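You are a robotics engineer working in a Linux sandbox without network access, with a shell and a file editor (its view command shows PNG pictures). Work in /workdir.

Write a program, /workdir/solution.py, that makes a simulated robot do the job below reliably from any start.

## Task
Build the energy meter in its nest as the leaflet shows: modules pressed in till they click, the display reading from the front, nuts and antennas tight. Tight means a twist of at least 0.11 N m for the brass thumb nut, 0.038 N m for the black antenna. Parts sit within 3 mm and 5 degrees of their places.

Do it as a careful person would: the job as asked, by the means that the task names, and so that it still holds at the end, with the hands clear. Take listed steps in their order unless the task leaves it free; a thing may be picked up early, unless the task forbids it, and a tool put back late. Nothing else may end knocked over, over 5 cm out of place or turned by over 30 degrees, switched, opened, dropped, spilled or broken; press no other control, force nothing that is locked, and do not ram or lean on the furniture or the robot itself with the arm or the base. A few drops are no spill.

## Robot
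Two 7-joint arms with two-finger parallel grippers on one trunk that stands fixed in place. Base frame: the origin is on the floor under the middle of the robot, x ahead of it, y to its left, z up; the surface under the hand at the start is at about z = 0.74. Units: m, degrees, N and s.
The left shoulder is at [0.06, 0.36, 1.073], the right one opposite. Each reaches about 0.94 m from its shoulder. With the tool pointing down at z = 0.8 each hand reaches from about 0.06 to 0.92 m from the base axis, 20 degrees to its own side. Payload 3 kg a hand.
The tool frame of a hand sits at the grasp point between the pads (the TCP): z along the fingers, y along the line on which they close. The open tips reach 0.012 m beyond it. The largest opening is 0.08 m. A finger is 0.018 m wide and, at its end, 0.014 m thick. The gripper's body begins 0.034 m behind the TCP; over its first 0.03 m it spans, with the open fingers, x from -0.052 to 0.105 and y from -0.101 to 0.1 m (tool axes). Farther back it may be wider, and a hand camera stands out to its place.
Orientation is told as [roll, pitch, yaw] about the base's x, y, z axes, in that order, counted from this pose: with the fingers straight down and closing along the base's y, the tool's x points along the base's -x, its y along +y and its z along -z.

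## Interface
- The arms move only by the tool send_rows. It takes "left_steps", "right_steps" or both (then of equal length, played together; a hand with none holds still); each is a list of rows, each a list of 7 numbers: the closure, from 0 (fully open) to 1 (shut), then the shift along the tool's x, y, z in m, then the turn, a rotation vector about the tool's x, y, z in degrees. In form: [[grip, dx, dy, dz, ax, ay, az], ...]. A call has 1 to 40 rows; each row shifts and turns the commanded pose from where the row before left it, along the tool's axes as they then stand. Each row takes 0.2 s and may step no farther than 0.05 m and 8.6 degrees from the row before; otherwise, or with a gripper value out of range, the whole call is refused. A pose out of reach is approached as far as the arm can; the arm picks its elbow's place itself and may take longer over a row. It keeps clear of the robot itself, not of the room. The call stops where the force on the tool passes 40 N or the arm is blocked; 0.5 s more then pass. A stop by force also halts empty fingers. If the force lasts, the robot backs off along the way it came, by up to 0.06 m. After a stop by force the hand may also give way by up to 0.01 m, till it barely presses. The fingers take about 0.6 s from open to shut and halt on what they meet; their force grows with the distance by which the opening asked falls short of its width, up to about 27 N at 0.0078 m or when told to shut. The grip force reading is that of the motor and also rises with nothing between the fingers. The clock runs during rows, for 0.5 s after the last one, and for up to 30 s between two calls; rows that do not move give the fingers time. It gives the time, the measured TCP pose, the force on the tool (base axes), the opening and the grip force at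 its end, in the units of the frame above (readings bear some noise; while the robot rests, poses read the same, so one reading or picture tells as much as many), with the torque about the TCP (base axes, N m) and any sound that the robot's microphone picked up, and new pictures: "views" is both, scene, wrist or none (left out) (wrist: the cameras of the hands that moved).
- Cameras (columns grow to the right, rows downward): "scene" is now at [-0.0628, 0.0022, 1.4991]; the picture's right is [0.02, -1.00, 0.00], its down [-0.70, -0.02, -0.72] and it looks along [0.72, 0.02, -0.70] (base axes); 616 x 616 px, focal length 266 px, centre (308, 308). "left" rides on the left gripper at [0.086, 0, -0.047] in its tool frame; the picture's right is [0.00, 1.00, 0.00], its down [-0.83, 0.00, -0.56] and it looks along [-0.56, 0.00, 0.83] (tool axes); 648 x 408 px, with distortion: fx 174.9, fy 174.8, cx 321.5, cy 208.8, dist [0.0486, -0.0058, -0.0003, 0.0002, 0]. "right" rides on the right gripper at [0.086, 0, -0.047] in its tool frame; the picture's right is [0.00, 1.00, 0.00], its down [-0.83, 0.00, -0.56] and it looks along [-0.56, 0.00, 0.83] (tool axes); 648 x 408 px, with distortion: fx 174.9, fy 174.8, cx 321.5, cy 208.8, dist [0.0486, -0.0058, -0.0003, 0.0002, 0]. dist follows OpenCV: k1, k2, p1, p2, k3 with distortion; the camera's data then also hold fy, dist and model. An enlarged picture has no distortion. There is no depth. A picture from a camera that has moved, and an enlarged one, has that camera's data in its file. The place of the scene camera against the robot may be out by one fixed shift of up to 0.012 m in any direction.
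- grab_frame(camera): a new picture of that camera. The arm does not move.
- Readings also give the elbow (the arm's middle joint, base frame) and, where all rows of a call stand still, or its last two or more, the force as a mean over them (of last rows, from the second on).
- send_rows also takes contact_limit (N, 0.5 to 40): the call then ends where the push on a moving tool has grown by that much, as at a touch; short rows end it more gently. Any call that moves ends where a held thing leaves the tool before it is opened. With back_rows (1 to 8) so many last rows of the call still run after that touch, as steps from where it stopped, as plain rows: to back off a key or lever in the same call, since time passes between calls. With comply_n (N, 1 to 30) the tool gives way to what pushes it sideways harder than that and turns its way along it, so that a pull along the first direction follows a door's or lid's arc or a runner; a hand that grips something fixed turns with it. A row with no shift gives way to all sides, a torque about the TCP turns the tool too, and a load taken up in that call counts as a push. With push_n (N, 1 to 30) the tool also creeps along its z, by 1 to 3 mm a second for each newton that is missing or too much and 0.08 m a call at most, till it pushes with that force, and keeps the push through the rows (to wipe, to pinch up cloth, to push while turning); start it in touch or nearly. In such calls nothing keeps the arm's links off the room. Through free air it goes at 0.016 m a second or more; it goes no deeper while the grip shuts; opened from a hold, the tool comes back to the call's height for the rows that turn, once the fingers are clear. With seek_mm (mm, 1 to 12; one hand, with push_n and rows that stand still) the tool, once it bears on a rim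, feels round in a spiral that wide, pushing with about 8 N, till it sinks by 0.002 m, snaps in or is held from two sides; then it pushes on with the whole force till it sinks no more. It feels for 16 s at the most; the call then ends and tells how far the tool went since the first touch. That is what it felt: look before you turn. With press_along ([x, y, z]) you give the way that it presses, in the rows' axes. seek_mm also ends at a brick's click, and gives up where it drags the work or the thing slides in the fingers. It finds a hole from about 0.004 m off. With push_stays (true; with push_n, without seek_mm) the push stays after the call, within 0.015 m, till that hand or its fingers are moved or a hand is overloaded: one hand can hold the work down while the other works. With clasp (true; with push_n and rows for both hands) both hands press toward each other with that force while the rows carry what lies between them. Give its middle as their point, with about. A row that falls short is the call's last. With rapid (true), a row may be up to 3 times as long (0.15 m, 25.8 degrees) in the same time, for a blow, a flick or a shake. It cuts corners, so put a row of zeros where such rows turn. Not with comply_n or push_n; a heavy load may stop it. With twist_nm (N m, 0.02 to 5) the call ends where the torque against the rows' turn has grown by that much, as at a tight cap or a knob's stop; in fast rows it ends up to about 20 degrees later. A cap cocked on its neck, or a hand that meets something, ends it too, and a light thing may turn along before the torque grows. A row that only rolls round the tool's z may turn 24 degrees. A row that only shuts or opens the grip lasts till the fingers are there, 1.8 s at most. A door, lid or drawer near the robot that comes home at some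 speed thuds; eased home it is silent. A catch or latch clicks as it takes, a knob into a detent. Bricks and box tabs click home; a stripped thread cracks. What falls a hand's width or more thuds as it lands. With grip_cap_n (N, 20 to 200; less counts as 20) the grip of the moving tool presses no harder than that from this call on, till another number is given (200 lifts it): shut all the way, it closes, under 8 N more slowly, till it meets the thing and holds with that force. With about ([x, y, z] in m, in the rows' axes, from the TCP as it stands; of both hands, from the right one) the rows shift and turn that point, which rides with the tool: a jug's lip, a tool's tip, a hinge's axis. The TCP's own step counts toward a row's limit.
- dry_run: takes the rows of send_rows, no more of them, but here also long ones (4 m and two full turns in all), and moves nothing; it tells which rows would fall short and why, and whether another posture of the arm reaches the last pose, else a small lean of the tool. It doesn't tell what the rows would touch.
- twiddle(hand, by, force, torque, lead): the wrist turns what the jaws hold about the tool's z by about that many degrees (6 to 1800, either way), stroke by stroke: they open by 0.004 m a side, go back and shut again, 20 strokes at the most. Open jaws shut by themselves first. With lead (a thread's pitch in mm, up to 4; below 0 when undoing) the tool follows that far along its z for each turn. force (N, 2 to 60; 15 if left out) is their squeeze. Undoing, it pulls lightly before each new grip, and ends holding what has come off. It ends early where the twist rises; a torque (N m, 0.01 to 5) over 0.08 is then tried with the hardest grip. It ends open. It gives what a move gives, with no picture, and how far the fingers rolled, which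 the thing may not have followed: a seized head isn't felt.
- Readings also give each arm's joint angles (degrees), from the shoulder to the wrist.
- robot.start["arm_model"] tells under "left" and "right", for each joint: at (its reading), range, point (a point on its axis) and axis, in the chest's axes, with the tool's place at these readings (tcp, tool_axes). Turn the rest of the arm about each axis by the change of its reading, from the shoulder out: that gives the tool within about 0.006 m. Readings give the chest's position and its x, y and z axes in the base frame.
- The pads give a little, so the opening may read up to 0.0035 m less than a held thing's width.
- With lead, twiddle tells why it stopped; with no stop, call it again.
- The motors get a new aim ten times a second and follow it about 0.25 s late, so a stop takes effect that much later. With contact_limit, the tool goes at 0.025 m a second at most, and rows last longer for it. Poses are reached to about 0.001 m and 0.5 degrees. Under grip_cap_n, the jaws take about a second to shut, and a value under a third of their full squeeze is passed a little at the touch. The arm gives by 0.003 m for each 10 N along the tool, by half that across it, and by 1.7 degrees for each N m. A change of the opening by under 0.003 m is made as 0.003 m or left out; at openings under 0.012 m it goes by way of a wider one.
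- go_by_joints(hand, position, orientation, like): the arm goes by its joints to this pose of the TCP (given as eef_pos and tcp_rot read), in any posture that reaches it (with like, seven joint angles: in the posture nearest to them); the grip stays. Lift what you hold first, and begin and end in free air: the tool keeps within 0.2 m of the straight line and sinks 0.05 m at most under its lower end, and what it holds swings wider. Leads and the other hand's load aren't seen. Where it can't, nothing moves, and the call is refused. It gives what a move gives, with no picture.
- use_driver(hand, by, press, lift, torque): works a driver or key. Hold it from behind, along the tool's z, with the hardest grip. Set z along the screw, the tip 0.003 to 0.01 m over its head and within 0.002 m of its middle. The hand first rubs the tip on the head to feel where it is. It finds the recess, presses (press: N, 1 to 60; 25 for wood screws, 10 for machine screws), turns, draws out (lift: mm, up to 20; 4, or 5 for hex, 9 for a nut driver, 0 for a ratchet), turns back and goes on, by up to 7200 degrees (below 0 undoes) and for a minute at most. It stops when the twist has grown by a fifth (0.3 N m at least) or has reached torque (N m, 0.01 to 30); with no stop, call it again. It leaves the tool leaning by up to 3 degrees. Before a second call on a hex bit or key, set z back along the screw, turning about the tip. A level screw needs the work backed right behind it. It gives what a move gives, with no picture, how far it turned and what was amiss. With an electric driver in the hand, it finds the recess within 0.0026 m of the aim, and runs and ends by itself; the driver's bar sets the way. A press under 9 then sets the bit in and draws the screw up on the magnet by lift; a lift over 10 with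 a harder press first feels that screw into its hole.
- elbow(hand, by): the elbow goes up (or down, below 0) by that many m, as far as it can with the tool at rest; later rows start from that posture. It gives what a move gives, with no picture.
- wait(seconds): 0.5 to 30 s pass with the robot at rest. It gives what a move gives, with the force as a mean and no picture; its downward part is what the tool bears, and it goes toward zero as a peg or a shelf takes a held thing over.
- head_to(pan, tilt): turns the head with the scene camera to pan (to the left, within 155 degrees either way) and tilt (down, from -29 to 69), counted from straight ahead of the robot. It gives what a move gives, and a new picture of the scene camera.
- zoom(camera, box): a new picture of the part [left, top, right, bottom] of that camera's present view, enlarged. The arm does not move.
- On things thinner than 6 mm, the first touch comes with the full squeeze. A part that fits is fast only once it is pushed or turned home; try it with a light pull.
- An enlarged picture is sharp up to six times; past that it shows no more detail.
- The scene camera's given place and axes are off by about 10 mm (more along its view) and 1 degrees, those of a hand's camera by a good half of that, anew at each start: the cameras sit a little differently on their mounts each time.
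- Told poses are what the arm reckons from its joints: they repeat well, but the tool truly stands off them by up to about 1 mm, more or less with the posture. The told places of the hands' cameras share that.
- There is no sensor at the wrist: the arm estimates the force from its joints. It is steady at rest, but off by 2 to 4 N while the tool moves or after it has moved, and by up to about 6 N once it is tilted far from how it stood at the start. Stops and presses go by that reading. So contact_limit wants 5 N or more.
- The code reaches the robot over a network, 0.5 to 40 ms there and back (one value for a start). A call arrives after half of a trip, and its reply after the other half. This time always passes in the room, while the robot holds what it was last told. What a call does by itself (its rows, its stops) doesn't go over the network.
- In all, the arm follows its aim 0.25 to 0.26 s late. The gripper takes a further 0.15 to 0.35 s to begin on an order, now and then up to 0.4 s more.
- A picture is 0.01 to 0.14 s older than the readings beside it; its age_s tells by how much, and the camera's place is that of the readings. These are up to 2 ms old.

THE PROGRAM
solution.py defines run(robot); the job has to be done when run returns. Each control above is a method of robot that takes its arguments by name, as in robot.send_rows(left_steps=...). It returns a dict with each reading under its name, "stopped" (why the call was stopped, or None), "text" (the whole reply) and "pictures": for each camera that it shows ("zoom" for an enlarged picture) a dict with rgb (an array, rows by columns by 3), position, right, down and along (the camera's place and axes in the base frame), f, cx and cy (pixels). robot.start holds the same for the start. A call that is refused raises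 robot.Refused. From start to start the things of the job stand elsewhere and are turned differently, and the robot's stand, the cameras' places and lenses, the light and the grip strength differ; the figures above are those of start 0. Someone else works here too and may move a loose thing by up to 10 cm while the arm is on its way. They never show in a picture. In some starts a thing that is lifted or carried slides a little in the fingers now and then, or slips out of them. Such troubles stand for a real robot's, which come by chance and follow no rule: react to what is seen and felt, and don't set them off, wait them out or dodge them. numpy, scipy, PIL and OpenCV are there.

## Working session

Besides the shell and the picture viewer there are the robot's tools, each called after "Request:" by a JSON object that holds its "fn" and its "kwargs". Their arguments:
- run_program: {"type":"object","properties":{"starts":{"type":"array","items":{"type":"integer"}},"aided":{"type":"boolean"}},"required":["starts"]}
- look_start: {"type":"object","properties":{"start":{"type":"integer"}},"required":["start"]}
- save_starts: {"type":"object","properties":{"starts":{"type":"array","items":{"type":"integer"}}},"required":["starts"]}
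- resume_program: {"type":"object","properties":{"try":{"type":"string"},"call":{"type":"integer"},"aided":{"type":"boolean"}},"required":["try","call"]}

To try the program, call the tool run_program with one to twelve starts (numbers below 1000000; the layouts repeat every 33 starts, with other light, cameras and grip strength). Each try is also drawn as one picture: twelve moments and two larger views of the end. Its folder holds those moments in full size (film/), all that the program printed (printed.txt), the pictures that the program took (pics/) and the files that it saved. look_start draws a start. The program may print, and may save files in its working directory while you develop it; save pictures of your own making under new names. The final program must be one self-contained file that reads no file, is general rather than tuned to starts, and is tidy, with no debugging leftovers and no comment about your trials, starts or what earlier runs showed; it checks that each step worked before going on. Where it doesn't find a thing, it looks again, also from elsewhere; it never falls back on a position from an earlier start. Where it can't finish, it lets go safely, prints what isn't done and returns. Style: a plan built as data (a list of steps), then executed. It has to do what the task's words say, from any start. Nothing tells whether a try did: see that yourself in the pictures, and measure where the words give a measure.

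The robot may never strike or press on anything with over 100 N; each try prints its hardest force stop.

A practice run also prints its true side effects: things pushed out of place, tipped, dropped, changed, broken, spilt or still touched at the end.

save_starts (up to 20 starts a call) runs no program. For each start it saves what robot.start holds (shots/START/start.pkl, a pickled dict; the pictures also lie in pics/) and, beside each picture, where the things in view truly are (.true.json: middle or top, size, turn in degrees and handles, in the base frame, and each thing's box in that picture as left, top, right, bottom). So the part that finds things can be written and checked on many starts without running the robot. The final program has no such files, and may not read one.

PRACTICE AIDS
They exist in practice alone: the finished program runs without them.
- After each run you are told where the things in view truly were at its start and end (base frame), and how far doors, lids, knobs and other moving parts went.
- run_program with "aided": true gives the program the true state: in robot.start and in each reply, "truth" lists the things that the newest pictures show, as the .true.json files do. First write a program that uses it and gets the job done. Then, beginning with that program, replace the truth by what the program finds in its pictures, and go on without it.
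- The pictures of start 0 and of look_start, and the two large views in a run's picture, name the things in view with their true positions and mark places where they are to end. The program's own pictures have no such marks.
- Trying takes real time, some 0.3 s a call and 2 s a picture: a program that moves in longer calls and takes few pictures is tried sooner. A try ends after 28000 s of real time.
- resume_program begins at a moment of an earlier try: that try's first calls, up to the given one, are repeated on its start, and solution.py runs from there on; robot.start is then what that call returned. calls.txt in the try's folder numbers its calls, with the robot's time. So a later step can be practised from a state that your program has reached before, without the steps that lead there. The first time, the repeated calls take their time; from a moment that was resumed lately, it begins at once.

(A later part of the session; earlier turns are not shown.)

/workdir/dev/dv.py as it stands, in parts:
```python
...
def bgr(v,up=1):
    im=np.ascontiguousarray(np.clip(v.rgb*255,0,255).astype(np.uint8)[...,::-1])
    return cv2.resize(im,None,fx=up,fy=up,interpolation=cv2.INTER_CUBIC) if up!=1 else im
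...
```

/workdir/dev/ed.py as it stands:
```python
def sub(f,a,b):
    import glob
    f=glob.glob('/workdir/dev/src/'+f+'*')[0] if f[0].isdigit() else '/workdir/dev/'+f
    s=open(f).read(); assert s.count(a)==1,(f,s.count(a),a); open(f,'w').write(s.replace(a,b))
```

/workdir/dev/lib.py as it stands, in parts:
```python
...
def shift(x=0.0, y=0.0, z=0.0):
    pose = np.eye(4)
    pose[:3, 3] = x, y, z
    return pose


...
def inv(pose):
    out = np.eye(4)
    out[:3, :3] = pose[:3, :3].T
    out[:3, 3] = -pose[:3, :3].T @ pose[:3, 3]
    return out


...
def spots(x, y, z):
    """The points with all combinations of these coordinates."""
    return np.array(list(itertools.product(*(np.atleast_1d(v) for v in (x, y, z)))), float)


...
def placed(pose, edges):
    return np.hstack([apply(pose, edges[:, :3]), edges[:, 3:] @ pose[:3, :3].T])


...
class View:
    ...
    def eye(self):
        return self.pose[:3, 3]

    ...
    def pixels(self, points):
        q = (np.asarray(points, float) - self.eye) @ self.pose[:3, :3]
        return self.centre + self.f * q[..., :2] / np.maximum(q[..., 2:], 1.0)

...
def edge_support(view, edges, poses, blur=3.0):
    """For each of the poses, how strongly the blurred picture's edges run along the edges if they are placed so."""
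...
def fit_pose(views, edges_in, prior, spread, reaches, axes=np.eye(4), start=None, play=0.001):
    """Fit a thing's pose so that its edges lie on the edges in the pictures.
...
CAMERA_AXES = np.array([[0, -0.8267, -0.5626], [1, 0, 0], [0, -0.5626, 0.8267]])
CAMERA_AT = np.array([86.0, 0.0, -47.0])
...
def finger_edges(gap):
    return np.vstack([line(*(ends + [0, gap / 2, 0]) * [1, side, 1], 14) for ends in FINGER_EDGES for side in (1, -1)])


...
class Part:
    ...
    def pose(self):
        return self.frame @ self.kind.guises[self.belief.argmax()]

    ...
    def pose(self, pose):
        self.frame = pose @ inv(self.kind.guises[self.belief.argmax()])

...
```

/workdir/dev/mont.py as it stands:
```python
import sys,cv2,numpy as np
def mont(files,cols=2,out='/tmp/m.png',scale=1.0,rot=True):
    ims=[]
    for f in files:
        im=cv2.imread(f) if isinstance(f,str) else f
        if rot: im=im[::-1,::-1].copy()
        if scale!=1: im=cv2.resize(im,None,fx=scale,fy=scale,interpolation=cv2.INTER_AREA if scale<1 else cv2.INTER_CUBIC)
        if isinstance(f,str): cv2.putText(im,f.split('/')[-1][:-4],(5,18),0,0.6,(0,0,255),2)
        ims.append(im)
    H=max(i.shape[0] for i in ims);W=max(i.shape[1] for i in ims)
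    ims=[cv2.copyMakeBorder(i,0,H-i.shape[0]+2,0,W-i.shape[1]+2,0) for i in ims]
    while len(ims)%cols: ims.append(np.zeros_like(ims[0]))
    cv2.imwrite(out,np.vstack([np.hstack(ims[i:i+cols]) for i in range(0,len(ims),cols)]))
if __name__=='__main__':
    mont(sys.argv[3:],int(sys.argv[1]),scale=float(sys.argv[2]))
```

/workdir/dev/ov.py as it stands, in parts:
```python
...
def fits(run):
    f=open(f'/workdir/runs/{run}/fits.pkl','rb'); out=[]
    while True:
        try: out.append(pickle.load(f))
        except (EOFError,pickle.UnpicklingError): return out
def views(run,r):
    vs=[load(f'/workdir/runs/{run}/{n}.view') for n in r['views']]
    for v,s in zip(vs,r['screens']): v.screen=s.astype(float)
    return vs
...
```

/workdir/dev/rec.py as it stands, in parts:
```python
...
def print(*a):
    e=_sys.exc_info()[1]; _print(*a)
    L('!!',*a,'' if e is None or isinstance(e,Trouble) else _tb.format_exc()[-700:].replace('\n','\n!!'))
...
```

```bash
cd /workdir/dev; grep -h 'fit calibrate' ../runs/0*/log.txt | awk '{print}' | cut -c1-130 | sort -u -k6 | head -70; ./p ov.py 024_start16 2 700 calibrate | tail -3
```

```text
 150  196s   fit calibrate None 0.27 [  3.1  -0.4 -13.6] y-0.3 t0.2 moved [  3.14  -0.38 -13.59] [-0.03 -0.18 -0.33]
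  18   23s   fit calibrate None 0.28 [  3.1  -0.2 -13.3] y-0.3 t0.4 moved [  3.13  -0.25 -13.25] [-0.19 -0.31 -0.33]
 128  163s   fit calibrate None 0.28 [  3.1  -0.6 -13.7] y-0.3 t0.2 moved [  3.07  -0.56 -13.73] [-0.1  -0.13 -0.33]
  40   46s   fit calibrate None 0.29 [  2.9  -0.4 -13.8] y-0.3 t0.1 moved [  2.9   -0.39 -13.78] [-0.06 -0.1  -0.32]
  73   85s   fit calibrate None 0.30 [  3.1  -0.6 -13.5] y-0.3 t0.3 moved [  3.08  -0.65 -13.55] [-0.18 -0.18 -0.31]
 117  147s   fit calibrate None 0.30 [  3.2  -0.3 -13.6] y-0.3 t0.2 moved [  3.2   -0.33 -13.62] [-0.   -0.22 -0.33]
  95  116s   fit calibrate None 0.30 [  3.2  -0.5 -13.4] y-0.3 t0.3 moved [  3.18  -0.46 -13.43] [-0.11 -0.23 -0.35]
   7   11s   fit calibrate None 0.31 [  2.8  -0.1 -13.5] y-0.4 t0.2 moved [  2.84  -0.07 -13.55] [-0.07 -0.15 -0.38]
  29   34s   fit calibrate None 0.31 [  2.9  -0.3 -13.6] y-0.4 t0.2 moved [  2.89  -0.35 -13.59] [-0.09 -0.13 -0.4 ]
  84   99s   fit calibrate None 0.31 [  3.   -0.7 -13.7] y-0.3 t0.2 moved [  3.03  -0.72 -13.7 ] [-0.19 -0.15 -0.33]
 139  179s   fit calibrate None 0.31 [  3.3  -0.7 -13.5] y-0.3 t0.3 moved [  3.25  -0.66 -13.52] [-0.2  -0.25 -0.34]
  51   59s   fit calibrate None 0.31 [  3.4  -0.3 -13.2] y-0.4 t0.4 moved [  3.37  -0.28 -13.16] [-0.13 -0.36 -0.38]
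  62   72s   fit calibrate None 0.32 [  2.9  -0.7 -13.6] y-0.3 t0.2 moved [  2.92  -0.72 -13.64] [-0.22 -0.09 -0.35]
 106  132s   fit calibrate None 0.32 [  3.3  -0.4 -13.6] y-0.3 t0.3 moved [  3.26  -0.41 -13.61] [-0.05 -0.25 -0.32]
   7   10s   fit calibrate None 0.79 [ -2.7  -4.7 -12.3] y-0.4 t0.6 moved [ -2.7   -4.74 -12.34] [ 0.56 -0.12 -0.39]
  15   22s   fit calibrate None 0.79 [1.5 3.2 1.7] y0.2 t0.4 moved [1.49 3.21 1.72] [0.28 0.25 0.24]
   7    8s   fit calibrate None 0.80 [ -2.1  -4.8 -12.4] y-0.2 t0.6 moved [ -2.14  -4.77 -12.39] [ 0.54 -0.35 -0.24]
   7   11s   fit calibrate None 0.80 [ -2.1  -4.8 -12.4] y-0.2 t0.7 moved [ -2.13  -4.76 -12.4 ] [ 0.56 -0.35 -0.23]
   7   10s   fit calibrate None 0.80 [ -2.1  -4.8 -12.4] y-0.2 t0.7 moved [ -2.14  -4.76 -12.39] [ 0.55 -0.35 -0.24]
   7   11s   fit calibrate None 0.80 [ 3.   0.7 -9.7] y-0.6 t0.4 moved [ 2.97  0.66 -9.67] [ 0.22 -0.32 -0.58]
   7   12s   fit calibrate None 0.80 [ 3.   0.7 -9.7] y-0.6 t0.4 moved [ 2.98  0.67 -9.67] [ 0.22 -0.33 -0.58]
   7   10s   fit calibrate None 0.80 [ 3.   0.7 -9.7] y-0.6 t0.4 moved [ 3.03  0.69 -9.69] [ 0.24 -0.35 -0.57]
   7   13s   fit calibrate None 0.80 [ 3.2  0.4 -9.8] y-0.6 t0.5 moved [ 3.15  0.44 -9.84] [ 0.27 -0.38 -0.56]
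   7   10s   fit calibrate None 0.81 [ 3.   0.7 -9.8] y-0.6 t0.4 moved [ 2.96  0.66 -9.78] [ 0.25 -0.34 -0.58]
  15   22s   fit calibrate None 0.83 [ -4.6   3.7 -18. ] y-0.4 t0.6 moved [ -4.62   3.68 -18.02] [ 0.03  0.57 -0.37]
   7   10s   fit calibrate None 0.88 [  4.8  -2.1 -10.8] y-0.2 t0.4 moved [  4.8   -2.14 -10.85] [ 0.44 -0.03 -0.19]
  87  134s   fit calibrate None 0.89 [-2.6 -0.6  2.2] y-0.5 t0.5 moved [-2.62 -0.59  2.2 ] [ 0.4   0.21 -0.48]
   7   10s   fit calibrate None 0.90 [  4.8  -2.2 -10.9] y-0.2 t0.5 moved [  4.82  -2.22 -10.95] [ 0.46 -0.01 -0.2 ]
   7    8s   fit calibrate None 0.90 [  4.8  -2.2 -10.9] y-0.2 t0.5 moved [  4.84  -2.22 -10.95] [ 0.46 -0.02 -0.2 ]
   7    9s   fit calibrate None 0.90 [  4.9  -2.2 -11. ] y-0.2 t0.5 moved [  4.87  -2.19 -10.95] [ 0.45 -0.02 -0.19]
   7   10s   fit calibrate None 0.90 [-0.7  2.3 -8.3] y-0.2 t0.3 moved [-0.67  2.31 -8.25] [ 0.32 -0.13 -0.15]
  15   21s   fit calibrate None 0.90 [-3.  -1.8 -0.6] y-0.5 t0.3 moved [-2.96 -1.75 -0.58] [-0.22 -0.27 -0.46]
   7   10s   fit calibrate None 0.91 [2.  4.6 4.5] y-0.0 t0.5 moved [2.01 4.58 4.46] [-0.26 -0.47 -0.01]
   7    8s   fit calibrate None 0.91 [2.  4.6 4.5] y-0.0 t0.5 moved [2.01 4.59 4.46] [-0.26 -0.47 -0.01]
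   7    9s   fit calibrate None 0.92 [2.  4.6 4.3] y-0.0 t0.5 moved [1.97 4.63 4.34] [-0.23 -0.46 -0.01]
  15   21s   fit calibrate None 0.92 [2.1 5.  6. ] y-0.0 t0.6 moved [2.07 4.96 5.99] [-0.55  0.32 -0.03]
  15   20s   fit calibrate None 0.93 [-0.5 -3.8 -9.1] y0.1 t0.7 moved [-0.55 -3.84 -9.07] [0.49 0.45 0.13]
  15   17s   fit calibrate None 0.93 [-0.6 -3.7 -9.1] y0.1 t0.7 moved [-0.59 -3.68 -9.08] [0.51 0.44 0.14]
  15   20s   fit calibrate None 0.93 [-0.6 -3.8 -9. ] y0.1 t0.7 moved [-0.64 -3.75 -9.04] [0.48 0.44 0.13]
   7    8s   fit calibrate None 0.93 [-1.4 -0.4  7.6] y-0.2 t0.6 moved [-1.35 -0.43  7.6 ] [-0.2  -0.58 -0.24]
  15   23s   fit calibrate None 0.93 [-2.8 -1.6 -0.5] y-0.5 t0.4 moved [-2.81 -1.56 -0.49] [-0.31 -0.26 -0.48]
  15   22s   fit calibrate None 0.93 [-5.1 -3.8  7.5] y0.1 t0.4 moved [-5.14 -3.79  7.48] [-0.35  0.27  0.1 ]
  15   18s   fit calibrate None 0.93 [-5.4 -3.8  7.8] y0.1 t0.5 moved [-5.41 -3.78  7.76] [-0.36  0.3   0.07]
  15   23s   fit calibrate None 0.93 [3.7 5.5 6.9] y-0.4 t0.7 moved [3.68 5.51 6.88] [ 0.63  0.21 -0.37]
  15   28s   fit calibrate None 0.93 [4.  5.  7.2] y-0.4 t0.7 moved [3.95 5.05 7.16] [ 0.63  0.26 -0.39]
  15   24s   fit calibrate None 0.93 [4.  5.  7.2] y-0.4 t0.7 moved [3.98 5.01 7.23] [ 0.64  0.24 -0.38]
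  15   23s   fit calibrate None 0.93 [4.1 4.9 6.9] y-0.4 t0.7 moved [4.07 4.87 6.89] [ 0.64  0.25 -0.39]
  15   22s   fit calibrate None 0.94 [ 0.  -7.7 -6.5] y-0.2 t0.4 moved [ 0.03 -7.66 -6.46] [ 0.32 -0.26 -0.17]
  15   22s   fit calibrate None 0.94 [ 0.2 -7.8 -6.2] y-0.2 t0.4 moved [ 0.21 -7.81 -6.24] [ 0.32 -0.25 -0.17]
  15   20s   fit calibrate None 0.94 [-5.1 -3.9  7.5] y0.1 t0.4 moved [-5.15 -3.89  7.52] [-0.34  0.27  0.1 ]
  15   23s   fit calibrate None 0.94 [-5.2 -3.8  7.3] y0.1 t0.4 moved [-5.18 -3.8   7.3 ] [-0.34  0.27  0.1 ]
   7    8s   fit calibrate None 0.94 [2.  4.7 4.5] y-0.0 t0.5 moved [1.97 4.7  4.47] [-0.25 -0.46 -0.01]
   7   11s   fit calibrate None 0.94 [2.2 3.9 5.8] y-0.0 t0.5 moved [2.15 3.89 5.77] [ 0.18  0.42 -0.02]
   7    9s   fit calibrate None 0.95 [-1.3 -0.3  7.5] y-0.2 t0.6 moved [-1.26 -0.32  7.53] [-0.17 -0.6  -0.22]
  61   92s   fit calibrate None 0.96 [  2.6   0.7 -10.1] y-0.8 t0.4 moved [  2.64   0.67 -10.12] [ 0.38 -0.08 -0.76]
  85  124s   fit calibrate None 0.96 [ 0.8 -1.5 -5. ] y0.3 t0.6 moved [ 0.84 -1.47 -5.03] [-0.41  0.45  0.31]
  61   88s   fit calibrate None 0.96 [ 1.  -1.5 -5.1] y0.3 t0.6 moved [ 0.97 -1.47 -5.07] [-0.41  0.4   0.34]
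   7   11s   fit calibrate None 0.96 [-1.6 -0.1  4.2] y0.3 t0.5 moved [-1.64 -0.07  4.23] [-0.31 -0.36  0.3 ]
  15   22s   fit calibrate None 0.96 [-3.2 -1.7 -7.4] y-0.3 t0.7 moved [-3.15 -1.72 -7.43] [-0.66  0.08 -0.29]
  79  119s   fit calibrate None 0.97 [  2.7   0.7 -10.2] y-0.7 t0.4 moved [  2.75   0.68 -10.19] [ 0.41 -0.1  -0.7 ]
 115  178s   fit calibrate None 0.97 [  2.7   0.8 -10.3] y-0.7 t0.5 moved [  2.67   0.75 -10.29] [ 0.45 -0.07 -0.75]
  43   67s   fit calibrate None 0.97 [  2.8   0.8 -10. ] y-0.7 t0.4 moved [  2.82   0.78 -10.  ] [ 0.41 -0.17 -0.67]
   7   11s   fit calibrate None 0.97 [ 1.  -0.4 -2.5] y-0.6 t0.3 moved [ 1.05 -0.37 -2.49] [ 0.17 -0.29 -0.6 ]
 109  160s   fit calibrate None 0.97 [ 1.  -1.7 -4.9] y0.4 t0.7 moved [ 0.99 -1.67 -4.85] [-0.57  0.41  0.37]
   7   10s   fit calibrate None 0.97 [ 2.2 -2.2 -0.6] y-0.1 t0.7 moved [ 2.2  -2.18 -0.6 ] [ 0.62  0.22 -0.13]
   7   10s   fit calibrate None 0.97 [-0.2  1.  15. ] y-0.2 t0.1 moved [-0.22  0.97 14.95] [-0.07 -0.03 -0.18]
   7   13s   fit calibrate None 0.97 [-0.2  1.3 14.9] y-0.2 t0.1 moved [-0.21  1.27 14.93] [-0.06 -0.01 -0.19]
   7   11s   fit calibrate None 0.97 [-0.3  1.  15. ] y-0.2 t0.1 moved [-0.26  0.96 14.96] [-0.08 -0.04 -0.18]
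   7   10s   fit calibrate None 0.97 [-1.5 -0.6 -3.3] y0.6 t0.4 moved [-1.49 -0.62 -3.35] [-0.44  0.03  0.56]
  33   51s   fit calibrate None 0.97 [-2.1 -1.2  2.3] y-0.3 t0.1 moved [-2.1  -1.21  2.33] [ 0.12 -0.08 -0.3 ]Traceback (most recent call last):
  File "/workdir/dev/ov.py", line 24, in <module>
    mont(ims,int(sys.argv[2]),rot=False); print(len(ims))
    ~~~~^^^^^^^^^^^^^^^^^^^^^^^^^^^^^^^^
  File "/workdir/dev/mont.py", line 10, in mont
    H=max(i.shape[0] for i in ims);W=max(i.shape[1] for i in ims)
ValueError: max() iterable argument is empty
```

```bash
cd /workdir/dev; cat src/20_pictures.py; cat ov.py
```

```text
# ---------------------------------------------------------------- edges of shapes
# Edges are arrays of samples; each row holds a point and the edge's direction there.

def line(a, b, count=10, margin=0.1):
    a, b = np.asarray(a, float), np.asarray(b, float)
    out = np.empty((count, 6))
    out[:, :3] = a + (b - a) * (margin + (1 - 2 * margin) * np.arange(count)[:, None] / (count - 1))
    out[:, 3:] = unit(b - a)
    return out


def arc(centre, radius, count=16, middle=0.0, half=np.pi):
    a = middle + half * ((np.arange(count) + 0.5) * 2 / count - 1)
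    cos, sin, zero = np.cos(a), np.sin(a), 0 * a
    return np.array([radius * cos, radius * sin, zero, -sin, cos, zero]).T + [*centre, 0, 0, 0]


def rim(centre, radius, eye, near, count=10, half=1.3):
    """The part of a level circle that lies toward the eye, or away from it."""
    toward = np.arctan2(eye[1] - centre[1], eye[0] - centre[0])
    return arc(centre, radius, count, toward + (0 if near else np.pi), half)


def flanks(centre, radius, low, high, eye, count=8):
    """The two outlines of an upright cylinder."""
    toward = np.arctan2(eye[1] - centre[1], eye[0] - centre[0])
    distance = np.hypot(eye[0] - centre[0], eye[1] - centre[1])
    if distance < 2 * radius:
        return np.empty((0, 6))
    feet = [(centre[0] + radius * np.cos(a), centre[1] + radius * np.sin(a))
            for a in toward + np.arccos(radius / distance) * np.array([-1, 1])]
    return np.vstack([line((*foot, low), (*foot, high), count) for foot in feet])


def oblong(centre, half_x, half_y, count=10, margin=0.12):
    ends = np.asarray(centre, float) + np.array([[-1, -1, 0], [1, -1, 0], [1, 1, 0], [-1, 1, 0]]) * [half_x, half_y, 0]
    return np.vstack([line(ends[i - 1], ends[i], count, margin) for i in range(4)])


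def walls(centre, half, low, high, eye, inside=False, count=8):
    """The outline of four upright walls, seen from outside them or through their opening."""
    out = []
    for axis, side in itertools.product((0, 1), (-1, 1)):
        facing = side * (eye[axis] - centre[axis]) > half[axis]
        middle = np.array([*centre, high if facing == inside else low], float)
        middle[axis] += side * half[axis]
        along = np.eye(3)[1 - axis] * half[1 - axis]
        out.append(line(middle - along, middle + along, count, 0.22))
    return np.vstack(out)


def block(centre, half, eye, rounding=0.5, count=8):
    """The outline of a block with rounded edges, and more sparsely the edges within that outline."""
    out, eye, half = [np.empty((0, 6))], eye - centre, np.asarray(half, float)
    for k, s, t in itertools.product(range(3), (-1, 1), (-1, 1)):
        i, j = (k + 1) % 3, (k + 2) % 3
        u, v = s * eye[i] - half[i], t * eye[j] - half[j]
        if max(u, v) > 0:
            inner = min(u, v) > 0
            outward = unit(np.array([1.0, 1.0]) if inner else np.abs([v, u]))
            ends = np.zeros((2, 3))
            ends[:, [i, j]] = (half[[i, j]] - rounding * (1 - outward)) * [s, t]
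            ends[:, k] = -half[k], half[k]
            out.append(line(*(ends + centre), count // 2 if inner else count, 0.16))
    return np.vstack(out)


def bevelled(half, eye, bevel=0.65, rounding=1.2):
    """The edges of a block about the origin whose upright edges are rounded and whose top and bottom are bevelled."""
    half, out = np.asarray(half, float), []
    for i, side, end in itertools.product((0, 1), (-1, 1), (-1, 1)):
        u, v = side * eye[i] - half[i], end * eye[2] - half[2]
        for (across, up), facing in (((bevel, 0), v), ((0, bevel), u)):
            if max(facing, u + v) > 0:
                middle = np.eye(3)[i] * side * (half[i] - across) + UP * end * (half[2] - up)
                along = np.eye(3)[1 - i] * half[1 - i]
                out.append(line(middle - along, middle + along, 4 if min(facing, u + v) > 0 else 8, 0.2))
    for signs in spots((-1, 1), (-1, 1), 0):
        u, v, _ = signs * eye - half
        if u * v < 0:
            foot = signs * (half - rounding * (1 - unit(np.abs([v, u, 0]))))
            out.append(line(foot - UP * half[2], foot + UP * half[2], 8, 0.16))
    return np.vstack(out)


def tube(radius, bore, half, eye, rounding=0.3):
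    """The edges of an upright tube about the origin."""
    out = [flanks((0, 0), radius, -half, half, eye)]
    for side in (-1, 1):
        end = (0, 0, side * (half - rounding / 2))
        if side * eye[2] > half + 0.2 * np.hypot(*eye[:2]):
            out += [arc(end, radius - rounding / 2, 20), arc((0, 0, side * half), bore, 14)]
        elif np.hypot(*eye[:2]) > 2 * radius:
            out.append(rim(end, radius - rounding / 2, eye, near=True))
    return np.vstack(out)


def lathed(barrels, rings, eye):
    """The edges in view of an upright turned shape: each barrel has a radius, a bottom and a top, each ring a radius and a height."""
    edges = np.vstack([*(flanks((0, 0), radius, low, high, eye, int(2 + (high - low) / 2)) for radius, low, high in barrels),
                       *(arc((0, 0, z), radius, int(8 + 1.5 * radius)) for radius, z in rings)])
    x, y, z = (edges[:, None, :3] + unit(eye - edges[:, None, :3]) * np.array([1, 2, 4, 8, 14])[:, None]).T
    return edges[~np.any([(np.hypot(x, y) < radius - 0.3) & (z > low + 0.1) & (z < high - 0.1) for radius, low, high in barrels], axis=(0, 1))]


def placed(pose, edges):
    return np.hstack([apply(pose, edges[:, :3]), edges[:, 3:] @ pose[:3, :3].T])


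# ---------------------------------------------------------------- pictures

DIRECTIONS = 8


@dataclass
class View:
    """A picture with its camera's pose, the solid that may hide things in it, and the tool's pose for a hand's camera."""
    rgb: np.ndarray
    pose: np.ndarray
    f: float
    centre: np.ndarray
    screen: np.ndarray = field(default_factory=lambda: np.empty((0, 4, 4)))
    tool: np.ndarray = None

    @property
    def eye(self):
        return self.pose[:3, 3]

    @cached_property
    def tones(self):
        return cv2.GaussianBlur(np.sqrt(self.rgb * 255), (0, 0), 0.8)

    @cached_property
    def edge_maps(self):
        """For each direction, how clearly an edge runs across it at each pixel or right beside it, from 0 to 1."""
        dx, dy = (cv2.Sobel(self.tones, -1, *order, scale=1 / 8) for order in ((1, 0), (0, 1)))
        xx, xy, yy = (dx * dx).sum(2), (dx * dy).sum(2), (dy * dy).sum(2)
        energy = xx + yy + 1e-6
        strength = energy / (energy + 0.02 + 4 * np.median(energy))
        return np.array([cv2.GaussianBlur(strength * ((np.cos(a) ** 2 * xx + np.sin(2 * a) * xy + np.sin(a) ** 2 * yy) / energy) ** 4,
                                          (0, 0), 0.5) for a in np.arange(DIRECTIONS) * np.pi / DIRECTIONS], np.float32)

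    def pixels(self, points):
        q = (np.asarray(points, float) - self.eye) @ self.pose[:3, :3]
        return self.centre + self.f * q[..., :2] / np.maximum(q[..., 2:], 1.0)

    def rays(self, pixels):
        flat = (np.asarray(pixels, float) - self.centre) / self.f
        return np.concatenate([flat, np.ones_like(flat[..., :1])], -1) @ self.pose[:3, :3].T

    def at_height(self, pixels, z):
        rays = self.rays(pixels)
        return self.eye + rays * ((z - self.eye[2]) / np.minimum(rays[..., 2], -1e-3))[..., None]

    def shows(self, points):
        pixels = self.pixels(points)
        inside = np.all((pixels >= 3) & (pixels < np.array(self.rgb.shape[1::-1]) - 4), axis=-1)
        return inside & ~hidden(points, self.eye, self.screen)

    def scale(self, point):
        """Pixels for each millimetre at a point."""
        return self.f / max((point - self.eye) @ self.pose[:3, 2], 20.0)

    def aimed_at(self, point, half, grain):
        """The picture as a camera in the same place would take it of the point: half mm round it, grain mm to a pixel."""
        along = unit(point - self.eye)
        right = unit(np.cross(self.pose[:3, 1], along))
        pose = self.pose.copy()
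        pose[:3, :3] = np.array([right, np.cross(along, right), along]).T
        size = int(half / grain)
        out = View(None, pose, np.linalg.norm(point - self.eye) / grain, np.full(2, float(size)), self.screen, self.tool)
        grid = np.stack(np.meshgrid(*2 * [np.arange(2 * size + 1)]), -1)
        shrink = self.scale(point) * grain
        rgb = cv2.GaussianBlur(self.rgb, (0, 0), 0.4 * shrink) if shrink > 2 else self.rgb
        out.rgb = sample(rgb, self.pixels(self.eye + 100 * out.rays(grid)))
        return out


def sample(image, pixels):
    grid = np.asarray(pixels, np.float32)
    count = grid.size // 2
    rows = np.resize(grid, (count // 256 + 1, 256, 2))
    values = cv2.remap(image, rows, None, cv2.INTER_LINEAR, borderMode=cv2.BORDER_REPLICATE)
    return values.reshape(rows.size // 2, -1)[:count].reshape(grid.shape[:-1] + image.shape[2:])


def edge_normals(view, edges):
    pixels = view.pixels(edges[:, :3])
    along = unit(view.pixels(edges[:, :3] + 0.01 * edges[:, 3:]) - pixels)
    return pixels, along[:, ::-1] * [1, -1]


def direction_bins(normals):
    return np.rint(np.arctan2(normals[:, 1], normals[:, 0]) * DIRECTIONS / np.pi).astype(int) % DIRECTIONS


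def edge_support(view, edges, poses, blur=3.0):
    """For each of the poses, how strongly the blurred picture's edges run along the edges if they are placed so."""
    tones, out = cv2.GaussianBlur(view.tones, (0, 0), blur), []
    for some in np.array_split(poses, len(poses) // 100 + 1):
        pixels, normals = edge_normals(view, np.vstack([placed(pose, edges) for pose in some]))
        slope = np.linalg.norm(sample(tones, pixels + blur * normals) - sample(tones, pixels - blur * normals), axis=1)
        out.append(np.minimum(slope, 3.0).reshape(len(some), -1).sum(1))
    return np.concatenate(out)


def find_edges(tones, pixels, normals, reach):
    """How far along its normal each sample finds an edge in the picture, and whether it does."""
    steps = np.arange(-np.ceil(reach) - 1, np.ceil(reach) + 1.01, 0.5)
    across = pixels[:, None] + steps[None, :, None] * normals[:, None]
    beside = normals[:, None, ::-1] * [-1.5, 1.5]
    profile = sum(sample(tones, across + k * beside) for k in (-1, 0, 1)) / 3
    slope = np.linalg.norm(profile[:, 2:] - profile[:, :-2], axis=2)
    steps = steps[2:-2]
    peak = (slope[:, 1:-1] >= slope[:, 2:]) & (slope[:, 1:-1] > slope[:, :-2])
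    score = peak * np.minimum(slope[:, 1:-1], 1.0 + 0.3 * slope[:, 1:-1]) * np.exp(-(steps / reach) ** 2)
    best, row = score.argmax(1), np.arange(len(score))
    a, b, c = (slope[row, best + k] for k in range(3))
    return steps[best] + 0.25 * (a - c) / np.minimum(a - 2 * b + c, -1e-6), score.max(1) > 0.1


@dataclass
class Fit:
    """A pose, and the share of its edges that the pictures bear out."""
    pose: np.ndarray
    share: float


def fit_pose(views, edges_in, prior, spread, reaches, axes=np.eye(4), start=None, play=0.001):
    """Fit a thing's pose so that its edges lie on the edges in the pictures.

    edges_in(view, pose) gives the edges in the thing's own frame. spread says how far the pose may be from
    the prior, in mm and degrees along the axes; reaches says how far, in mm, each round looks for the edges;
    play says how far, in mm, each picture may show the thing off its true place.
    """
    spread, slips = np.r_[spread, np.full(3 * len(views), play)], np.zeros((len(views), 3))
    pose, frame = prior if start is None else start, axes[:3, :3]
    for reach in reaches:
        rows, looked = [], 0
        for view, slip, own in zip(views, slips, np.eye(len(views))):
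            edges = placed(shift(*slip) @ pose, edges_in(view, pose))
            window = float(np.clip(reach * view.scale(edges[:, :3].mean(0)), 1.5, 30))
            edges = edges[view.shows(edges[:, :3])]
            points, (pixels, normals) = edges[:, :3], edge_normals(view, edges)
            offsets, found = find_edges(view.tones, pixels, normals, window)
            push = np.stack([((view.pixels(points + 1e-3 * e) - pixels) * normals).sum(1) / 1e-3 for e in np.eye(3)], 1)
            twist = np.radians(np.cross(points - pose[:3, 3], push))
            rows.append(np.c_[push @ frame, twist @ frame, np.kron(own, push), offsets, np.full(len(points), window)][found])
            looked += len(points)
        rows, step = np.vstack(rows), np.zeros(len(spread))
        slope, miss, window = rows[:, :-2], rows[:, -2], rows[:, -1]
        off = np.r_[(pose[:3, 3] - prior[:3, 3]) @ frame, rotvec(pose @ inv(prior)) @ frame, slips.ravel()]
        for narrowing in np.geomspace(0.6, 0.25, 6):
            width = narrowing * window
            weight = 1 / (1 + ((miss - slope @ step) / width) ** 2) ** 2 / np.maximum(1.0, width) ** 2 / 4
            normal = slope.T @ (slope * weight[:, None]) + np.diag(spread ** -2)
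            step = np.linalg.solve(normal, slope.T @ (weight * miss) - off / spread ** 2)
        pose, slips = nudged(pose, step, axes), slips + step[6:].reshape(-1, 3)
    return Fit(pose, np.sum(np.abs(miss - slope @ step) < 0.6 * window) / max(looked, 16))


"""ov.py RUN COLS SIZE sel...   sel: call numbers a-b, tag or KIND names (all must match); 'raw' = no dots, 'wide' = whole picture"""
from dv import *
def fits(run):
    f=open(f'/workdir/runs/{run}/fits.pkl','rb'); out=[]
    while True:
        try: out.append(pickle.load(f))
        except (EOFError,pickle.UnpicklingError): return out
def views(run,r):
    vs=[load(f'/workdir/runs/{run}/{n}.view') for n in r['views']]
    for v,s in zip(vs,r['screens']): v.screen=s.astype(float)
    return vs
def tile(v,k,pose,size,label,raw=False,margin=1.25):
    p=v.aimed_at(pose[:3,3],k.radius*margin,k.radius*margin*2/size); return upright(v,bgr(p) if raw else drawn(p,k,pose),label)
if __name__=='__main__':
    sel=sys.argv[4:]; ims=[]; size=int(sys.argv[3])
    for run in sys.argv[1].split(','):
      for r in fits(run):
        rng=[s for s in sel if s[0].isdigit()]; tags=[s for s in sel if s.islower() and s not in('raw','wide','last')]; kinds=[s for s in sel if s.isupper()]
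        if rng and not any(int(s.split('-')[0])<=r['n']<=int(s.split('-')[-1]) for s in rng): continue
        if tags and r['tag'] not in tags or kinds and r['kind'] not in kinds or r['kind'] in (None,'BENCH'): continue
        for v in views(run,r)[-1 if 'last' in sel else 0:]:
            k=getattr(lib,r['kind']); lab=f"{r['n']} {r['tag'][:6]} {r['share']:.2f}"
            ims.append(cv2.resize(upright(v,bgr(v) if 'raw' in sel else drawn(v,k,r['pose']),lab),None,fx=size/v.rgb.shape[1],fy=size/v.rgb.shape[1]) if 'wide' in sel else tile(v,k,r['pose'],size,lab,'raw' in sel))
    mont(ims,int(sys.argv[2]),rot=False); print(len(ims))
```

```bash
cd /workdir/dev; cat dv.py; cat > t_cal.py <<'E'
from ov import *
import time
def mountp():
    p=shift(*CAMERA_AT); p[:3,:3]=CAMERA_AXES; return p
for run in sys.argv[1].split(','):
  for r in [r for r in fits(run) if r['tag']=='calibrate'][:2]:
    vs=views(run,r)
    edges={id(v):placed(inv(mountp()),finger_edges(g)) for v,g in zip(vs,(80.05,24.0))}
    t=time.time()
    shifts=[shift(*by) for by in spots(np.arange(-15,15.1,1.5),np.arange(-15,15.1,1.5),np.arange(-36,36.1,1.5))]
    support=sum(edge_support(v,edges[id(v)][::3],shifts) for v in vs)
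    fit=fit_pose(vs,lambda v,_:edges[id(v)],np.eye(4),[10,10,10,1,1,1],(2,1.5,1,.6,.4,.3),start=shifts[support.argmax()])
    print(run,r['pose'][:3,3],r['share'],'|',shifts[support.argmax()][:3,3],fit.pose[:3,3],fit.share,time.time()-t)
    ims=[]
    for v in vs:
        im=bgr(v).copy()
        for p in v.pixels(placed(fit.pose,edges[id(v)])[:,:3]): cv2.circle(im,tuple(int(a) for a in p),1,(0,0,255),-1)
        ims.append(im)
    mont(ims,2,rot=False)
E
./p t_cal.py 024_start16
```

```text
import pickle,sys,cv2,numpy as np,glob,os
sys.path.insert(0,'/workdir/dev')
from mont import mont
import lib
from lib import *
lib.PLATED=MARKED[TRANSFORMER]
np.set_printoptions(precision=2,suppress=True,linewidth=160)
def load(f):
    d=pickle.load(open(f,'rb')); rgb=cv2.imdecode(d.pop('rgb'),1).astype(np.float32)/d.pop('white',255)
    v=View(rgb,d.pop('pose'),d.pop('f'),d.pop('centre'),d.pop('screen',np.empty((0,4,4))),d.pop('tool')); v.more=d; v.name=os.path.basename(f)[:-5]; return v
def bgr(v,up=1):
    im=np.ascontiguousarray(np.clip(v.rgb*255,0,255).astype(np.uint8)[...,::-1])
    return cv2.resize(im,None,fx=up,fy=up,interpolation=cv2.INTER_CUBIC) if up!=1 else im
def upright(v,im,label=None):
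    if v.tool is not None: im=im[::-1,::-1].copy()
    cv2.putText(im,label or getattr(v,'name',''),(5,18),0,0.6,(0,0,255),2); return im
def dots(v,im,pts,col=(0,255,255),up=1,r=1):
    for p in v.pixels(np.asarray(pts)[:,:3]): cv2.circle(im,tuple(int(round(c*16)) for c in (p+.5)*up-.5),int(r*16),col,-1,cv2.LINE_AA,4)
    return im
def show(vs,cols=2,scale=1.0,out='/tmp/m.png'):
    mont([upright(v,bgr(v)) for v in vs],cols,out,scale,False)
def drawn(v,kind,pose,im=None,col=(0,255,255),up=1):
    if im is None: im=bgr(v,up)
    e=placed(pose,(kind.edges if hasattr(kind,'edges') else kind)(apply(inv(pose),v.eye))); return dots(v,im,e[v.shows(e[:,:3])],col,up)
def desc(T):
    return f'{T[:3,3].round(1)} yaw {heading(T):.1f} tilt {angle(T[:3,2],UP):.1f}'
if __name__=='__main__':
    show([load(f) for f in sys.argv[3:]],int(sys.argv[1]),float(sys.argv[2]))
024_start16 [  2.84  -0.07 -13.55] 0.31266149870801035 | [  0.   -3.  -19.5] [ -0.08  -3.92 -20.57] 0.9836065573770492 0.7168159484863281
024_start16 [  3.13  -0.25 -13.25] 0.28350515463917525 | [  0.   -3.  -19.5] [ -0.13  -3.87 -20.3 ] 0.989100817438692 0.7228405475616455
```

```bash
cd /workdir/dev; python3 - <<'E'
from ed import sub
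sub('30',"spots(*3 * [np.arange(-15, 15.1, 1.5)])]","spots(*2 * [np.arange(-16.5, 17, 1.5)], np.arange(-36, 37, 1.5))]")
E
cat src/80_job.py
```

```text
# ---------------------------------------------------------------- the job

@dataclass
class Step:
    """What is done with a part: its place in the nest's frame, how far above that it first meets the meter, and its thread."""
    action: str
    kind: Kind = None
    at: tuple = None
    entry: float = 0.0
    torque: float = 0.0
    lead: float = 0.0
    turns: float = 0.0

    def __str__(self):
        return f"{self.action.replace('_', ' ')} {self.kind.name if self.kind else ''}".strip()


PLAN = [
    Step("take_bearings"),
    Step("survey"),
    Step("set_aside", ANTENNA),
    Step("lay", POWER, (0, 0, 6.4), 52.2),
    Step("press", SUPPLY, (-54, 0, 14.4), 4.5),
    *(Step("press", TRANSFORMER, (x, 0, 15.9), 4.5) for x in (-22, 2, 26)),
    *(Step("lay", SPACER, (*stud, 18.4), 50.6) for stud in STUDS),
    Step("lay", LOGIC, (0, 0, 32), 26.6),
    Step("press", DISPLAY, (-48, 0, 38.5), 4.5),
    Step("press", RADIO, (22, 0, 38.2), 4.5),
    Step("lay", COVER, (-15, 0, 50), 25),
    *(Step("screw", NUT, (*stud, 56.5), 7, 0.11, 0.8, 6) for stud in STUDS),
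    *(Step("screw", ANTENNA, (*post, 74), 5.5, 0.038, 0.7, 3) for post in POSTS),
]
STAGES = spots((-205, -265, -325), np.arange(-240, 241, 60), 0)
ASIDE = spots(np.arange(-350, -159, 20), np.arange(-460, 461, 20), 0)
NEAR_ENOUGH = 156.0  # along the bench's x: a small part that lies here is just clear of the mat
HOVER = 40.0
TRIES = 14


class Job(Workplace):
    """Carries out the steps of the plan."""

    def strain_over(self, places):
        """How hard it is for the better arm to take something that stands at each of the places."""
        return np.min([arm.strain(np.array([tool_pose(place + 30 * UP) for place in places])) for arm in self.arms], axis=0)

    def stages(self, part):
        """Free places on the front of the table, first those that are near, easy to reach and have room round them."""
        places = apply(self.bench, STAGES)
        room = free_room(places, self.obstacles(part)[2:])
        cost = np.linalg.norm(places - part.pose[:3, 3], axis=1) - 4 * room + 1000 * np.maximum(self.strain_over(places) - 0.8, 0)
        free = (room > part.kind.radius + (5 if part.kind.flat else 25)) & (STAGES[:, 0] - part.kind.radius > TABLE_EDGE)
        return [places[i] for i in np.argsort(cost) if free[i]]

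    def choose(self, kind):
        """The loose part of a kind that stands most in the way, unless it is harder to get at than another."""
        if self.missing(kind):
            self.search(kind)
        parts = [part for part in self.loose if part.kind is kind]
        if not parts:
            raise Trouble(f"no {kind.name} is to be seen")
        return min(parts, key=lambda part: (part.setbacks, np.linalg.norm(part.pose[:3, 3] - self.nest[:3, 3])))

    def fetch(self, part, target, fitting):
        """Take a part so that it can be put at the target, if need be by setting it down and taking it anew."""
        for _ in range(9):
            self.inspect(part)
            move = self.next_move(part, target, fitting)
            if move and self.reach_for(part, move):
                self.take(part, move)
                if move.last:
                    return
                self.set_down(move.goal)
        raise Trouble(f"the {part.kind.name} does not come to lie right")

    def next_move(self, part, target, fitting):
        """The next move of a part toward the target; None where another part had to be put out of the way first."""
        def plan(*but):
            return plan_move(self.arms, part.kind, part.pose, target, fitting, stages, self.obstacles(part, *but))

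        def distance(other):
            return min(np.linalg.norm((other.pose - pose)[:3, 3]) for pose in (part.pose, target)) - other.kind.radius

        def good(move):
            return move and move.cost < np.inf and not (far and move.arm.strain(part.pose @ move.grasp[None])[0] > 1)

        stages = self.stages(part)[:6]
        far = apply(inv(self.bench), part.pose[:3, 3])[0] > NEAR_ENOUGH + 25 and not part.kind.flat and part.kind is not ANTENNA
        if good(move := plan()):
            return move
        part.setbacks += 1
        for other in sorted((other for other in self.loose if not other.setbacks), key=distance)[:3]:
            if distance(other) < 110 and good(plan(other)):
                return self.put_aside(other)
        if good(move := plan_rough_move(self.arms, part.kind, part.pose, stages, self.obstacles(part))):
            return move
        self.forgive()
        if far:
            self.rake(part)
        raise Trouble(f"no hand gets at the {part.kind.name} where it was")

    def rake(self, part):
        """Draw a part that lies out of reach nearer, with the foot of an antenna."""
        floor, rod = self.ground().under(part.pose[:3, 3]), self.choose(ANTENNA)
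        length = min(apply(inv(self.bench), floor)[0] - NEAR_ENOUGH, 70) + 4
        strokes = np.array([-length * (self.bench @ turn("z", a))[:3, 0] for a in (0, 10, -10, 20, -20, 30, -30)])
        stroke = strokes[free_room(floor + strokes, self.obstacles(part)[2:]).argmax()]
        self.fetch(rod, shift(*floor + (-220, 0, 110)), True)
        arm = self.move.arm
        arm.settle()
        self.check_hold()
        start = plan_stroke(arm, self.move.grasp, part.solid, floor, stroke, self.obstacles(part))
        self.travel(arm, raised(start, 30))
        arm.feel(start, 8)
        arm.feel(shift(*stroke) @ arm.aim, 8)
        arm.go(raised(arm.aim, 30), step=10)
        self.loose.remove(part)
        self.last_seen[part.kind] = floor + stroke
        self.set_down(rod.pose)

    def reach_for(self, part, move):
        """Bring the open fingers over a part; whether it lies the way that the move was planned for."""
        arm, planned = move.arm, part.pose
        arm.opening = min(move.width + 2 * ROOM, FULL_GAP)
        for pose in (move.goal, part.pose):
            self.way(arm, pose @ move.grasp)
        self.travel(arm, raised(part.pose @ move.grasp, HOVER))
        arm.settle()
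        self.look_again(arm, part)
        return np.all(np.array(apart(planned, part.pose)) < (10 if part.kind.flat else 5, 8))

    def take(self, part, move):
        arm, tool, part.views = move.arm, part.pose @ move.grasp, []
        arm.go(raised(tool, HOVER - 3))
        touched = arm.feel(tool, 9)
        if arm.pose[2, 3] - tool[2, 3] > (2 if touched else 4):
            arm.shunned.append(tool)
            raise Trouble(f"the fingers do not get down to the {part.kind.name}")
        if touched:
            arm.go(raised(arm.pose, 0.8))
        arm.settle()
        move.grasp = move.grasp @ shift(*apply(inv(tool), arm.pose[:3, 3]) * [1, 0, 1])
        arm.grip(0, rows=3)
        self.held, self.move = part, move
        if not self.holds():
            arm.shunned.append(tool)
            raise Trouble(f"the fingers missed the {part.kind.name}")
        arm.go(raised(arm.aim, 25), step=10)
        if not move.rough and not -4 < arm.gap - move.width < 1.5:
            move.rough = True
            raise Trouble(f"the {part.kind.name} sits askew in the fingers")

    def holds(self):
        return self.move.arm.gap > 3

    def check_grip(self):
        if not self.holds():
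            raise Trouble(f"the {self.held.kind.name} has slipped from the fingers")

    def check_hold(self):
        """Find how the held part sits in the fingers; the picture that shows it."""
        arm, part = self.move.arm, self.held
        self.check_grip()
        view = self.picture(arm, corners(arm.pose @ inv(self.move.grasp) @ box(*(np.abs(part.kind.hull).max(0) + 7))))
        fit = held_pose(part.look, view, view.tool @ inv(self.move.grasp))
        if fit.share < 0.25:
            self.move.rough = True
            raise Trouble(f"the {part.kind.name} sits askew in the fingers")
        self.move.grasp = inv(fit.pose) @ view.tool
        return view

    def release(self):
        arm, part = self.move.arm, self.held
        part.pose = arm.pose @ inv(self.move.grasp)
        self.held = None
        arm.grip(min(max(self.move.width, arm.gap) + 2 * ROOM, FULL_GAP), rows=3)
        arm.go(raised(arm.aim, 25), step=10)

    def set_down(self, goal):
        move = self.move
        self.travel(move.arm, raised(goal @ move.grasp, 20))
        move.arm.settle()
        if not move.rough:
            self.check_hold()
        move.arm.feel(raised(goal @ move.grasp, -3 if move.rough else -0.8), 6, step=2)
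        self.check_grip()
        self.release()

    def put_back(self):
        """Lay the held part on a stage, the way up that it lay when it was taken, or else back where it lay."""
        part, move = self.held, self.move
        goals = np.array([resting(part.kind, spin @ squared(part.kind, part.pose), floor) @ inv(squared(part.kind, part.pose)) @ part.pose
                          for floor in self.stages(part) for spin in SPINS[::2]] + [part.pose])
        costs = hand_costs([move.arm], goals @ move.grasp, np.full(len(goals), move.width + 2 * ROOM), self.obstacles())[0]
        costs[-1] = 99
        self.set_down(goals[np.argmin(costs + np.arange(len(goals)) / 120)])

    def set_aside(self, step):
        """Stand the antennas well away from everything else, for near the nest they block the hands."""
        while np.linalg.norm((part := self.choose(step.kind)).pose[:3, 3] - self.nest[:3, 3]) < 150:
            self.put_aside(part)

    def put_aside(self, part):
        """Bring a part to a free place that is within reach, and far from the stages and from parts of other kinds."""
        places, room = apply(self.bench, ASIDE), max(part.kind.radius + 6, 45)
        others = np.concatenate([[self.bench @ box((-330, 0), 150, 40)], *(other.solid for other in self.loose if other.kind is not part.kind)])
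        cost = (900 * np.maximum(self.strain_over(places + 40 * UP) - 0.72, 0) - free_room(places, others) - 0.3 * np.abs(ASIDE[:, 1])
                + 40 * np.maximum(room - np.minimum(free_room(places, self.obstacles(part)[2:]), ASIDE[:, 0] - TABLE_EDGE), 0))
        self.fetch(part, resting(part.kind, turn("z", heading(part.pose)), places[cost.argmin()]), False)
        self.set_down(self.move.goal)

    def approaches(self, step):
        """Fetch a part and, a few times over, hold it just above its place; each time, the tool's pose at which it is home."""
        base = Part(NEST, self.nest)
        if step.action == "press" or step.kind is ANTENNA:
            base = [part for part in self.fitted if part.kind in (POWER, LOGIC)][-1]
        self.fetch(self.choose(step.kind), self.nest @ shift(*step.at), True)
        for _ in range(3):
            home = self.align(step, base)
            yield home
            self.move.arm.go(raised(home, step.entry + 5), step=10)
        raise Trouble(f"the {step.kind.name} does not go into its place")

    def align(self, step, base):
        """Bring the held part over its place on the base, by pictures of both; the tool's pose at which it is home."""
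        move, arm, pose, views = self.move, self.move.arm, base.pose, []
        place, whole = inv(base.pose) @ move.goal, box(97, 34, (0, 57 * (base.kind is NEST)))

        def noted(view):
            view.screen = np.concatenate([view.screen, view.tool @ inv(move.grasp) @ step.kind.solid])
            return view

        if step.kind.flat:
            self.travel(arm, shift(*self.bench[:3, :3] @ (-110, 0, step.entry + 20)) @ move.goal @ move.grasp)
            arm.settle()
            self.check_hold()
            views.append(noted(self.picture(arm, corners(pose @ whole))))
        for _ in range(3):
            self.travel(arm, raised(pose @ place @ move.grasp, step.entry + 6))
            arm.settle()
            seen = [noted(self.check_hold())] + (views or [noted(self.picture(arm, corners(pose @ whole)))])
            pose = fit_pose(seen, seen_edges(base.kind.edges), base.pose, [1.5, 1.5, 1, 0.1, 0.1, 0.5], (2.5, 1.5, 1, 0.6, 0.4)).pose
            home = pose @ place @ move.grasp
            if angle(home[:3, 2], -UP) > 4 or step.kind.round and np.linalg.norm((home - pose @ place)[:2, 3]) > 2:
                raise Trouble(f"the {step.kind.name} has turned in the fingers")
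            if apart(arm.pose, raised(home, step.entry + 6))[0] < 3:
                break
        arm.go(raised(home, step.entry + 4))
        arm.settle()
        return home

    def over(self, home):
        """How far the working hand is above the pose at which its part is home."""
        return self.move.arm.pose[2, 3] - home[2, 3]

    def count_in(self, part):
        part.pose = self.move.goal
        self.loose.remove(part)
        self.fitted.append(part)

    def check_place(self, part):
        """See that a part lies in its place: from where the hand is, and failing that from other sides."""
        arm, part.pose = self.move.arm, self.move.goal
        arm.settle()
        for yaw in (None, 0, 120):
            if yaw is not None:
                arm = self.visit(self.handiest(part.pose[:3, 3]), part.pose[:3, 3], 130 + part.kind.radius, yaw, 28, part)
            fit = refine(part.look, self.close_up(arm, part), part.pose)
            if fit.share > SEEN / 2 and (max(apart(fit.pose, part.pose)) < 3.5 or not part.kind.flat):
                return
        raise Trouble(f"the {part.kind.name} is not seen in its place")

    def lay(self, step):
        """Lower a part over the studs till it rests on what is under it."""
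        for attempt, home in enumerate(self.approaches(step)):
            arm, part = self.move.arm, self.held
            if self.thread(step, home, attempt > 0):
                for _ in range(4):
                    arm.feel(raised(arm.aim, home[2, 3] - 1 - arm.aim[2, 3]), 10)
                    arm.settle()
                    self.check_grip()
                    if self.over(home) < 2.5:
                        self.release()
                        self.check_place(part)
                        return self.count_in(part)

    def thread(self, step, home, seek):
        """Bring the held part down over the tips of the studs; whether it went on without catching on one."""
        arm, grasp = self.move.arm, self.move.grasp
        arm.feel(raised(home, step.entry - 5), 10, step=1.5)
        arm.settle()
        if step.kind.flat:
            self.check_hold()
        elif seek and self.over(home) > step.entry - 3:
            arm.push(10, seek_mm=3)
        return self.over(home) < step.entry - 3 and apart(grasp, self.move.grasp)[1] < 2

    def press(self, step):
        """Press a module into its socket till it clicks: in the fingers, and failing that with their tips."""
        for home in self.approaches(step):
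            arm, part = self.move.arm, self.held
            arm.clicked = False
            arm.feel(home, 7, step=1)
            arm.push(28, seek_mm=3)
            self.check_grip()
            if arm.clicked or self.over(home) < 2:
                self.release()
                if not arm.clicked:
                    self.press_top(arm, part)
                return self.count_in(part)

    def press_top(self, arm, part):
        top = raised(part.pose, part.kind.hull[:, 2].max() + TIP)[:3, 3]
        touching = tool_pose(top, tool_angles(arm.aim)[0])
        arm.opening = 2
        arm.go(raised(touching, 8), step=4)
        arm.feel(raised(touching, -3), 7, step=1.5)
        arm.push(32)
        arm.go(raised(arm.aim, 25), step=10)
        if not arm.clicked:
            raise Trouble(f"the {part.kind.name} does not click")

    def screw(self, step):
        """Set a nut or an antenna on its thread and turn it till it is tight."""
        for home in self.approaches(step):
            arm, part = self.move.arm, self.held
            arm.feel(home, 5, step=1)
            arm.push(8, seek_mm=2)
            self.check_grip()
            if self.over(home) < step.entry - 0.6:
                self.held, part.pose = None, arm.pose @ inv(self.move.grasp)
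                rolled = self.tighten(step, part, home)
                if rolled > 0.6 * 360 * step.turns:
                    arm.rise(25)
                    return self.count_in(part)
                arm.twist(-rolled - 720, 1.4 * step.torque, -step.lead)
                arm.grip(0, rows=3)
                self.held = part

    def tighten(self, step, part, home):
        """Turn a part till it has stood up to its torque twice running; how far the fingers rolled."""
        arm = self.move.arm
        start, rolled, stops = arm.pose[:3, 3], 0, 0
        for _ in range(10):
            seated = stops or rolled > 360 * (step.turns + 1)
            turned, tight = arm.twist(300 if seated else 900, (1.2 if seated else 1.4) * step.torque, step.lead)
            if arm.gap < self.move.width:
                self.lose(part, start)
                raise Trouble(f"the {part.kind.name} has fallen off its thread")
            rolled, stops = rolled + turned, stops + 1 if tight else 0
            if stops == 2:
                return rolled
            height = max(start[2] - step.lead * rolled / 360, home[2, 3])
            arm.play(arm.path([tool_pose((*start[:2], height), tool_angles(arm.aim)[0])], 10))
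        raise Failure(f"the {step.kind.name} does not get tight")

    def recover(self):
        """Lift the hands clear, and lay down what is still held."""
        for part in self.loose:
            part.views = []
        for arm in self.arms:
            if not arm.parked:
                arm.settle()
                if self.held and arm is self.move.arm and not self.holds():
                    self.lose(self.held, arm.pose[:3, 3])
                arm.rise(np.clip(TABLE_HEIGHT + 120 - arm.aim[2, 3], 5, 60))
        if self.held:
            self.put_back()

    def forgive(self):
        for arm in self.arms:
            arm.shunned.clear()

    def carry_out(self, step):
        """Do a step, and after trouble try it again; whether it got done."""
        self.forgive()
        for self.attempt in range(TRIES):
            try:
                if self.attempt:
                    self.recover()
                getattr(self, step.action)(*[step] * bool(step.kind))
                return True
            except Exception as trouble:
                print(f"{step}: {trouble}")
                if isinstance(trouble, Failure):
                    break
        return False

    def withdraw(self):
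        """Leave the work with empty hands."""
        for attempt in range(0 if self.bench is None else 3):
            try:
                if attempt or self.held:
                    self.recover()
                return self.park()
            except Exception as trouble:
                print(f"withdraw: {trouble}")


def run(robot):
    job = Job(robot)
    undone = list(itertools.dropwhile(job.carry_out, PLAN))
    job.withdraw()
    print("Not done: " + ", ".join(map(str, undone)) if undone else "The meter is built.")
```

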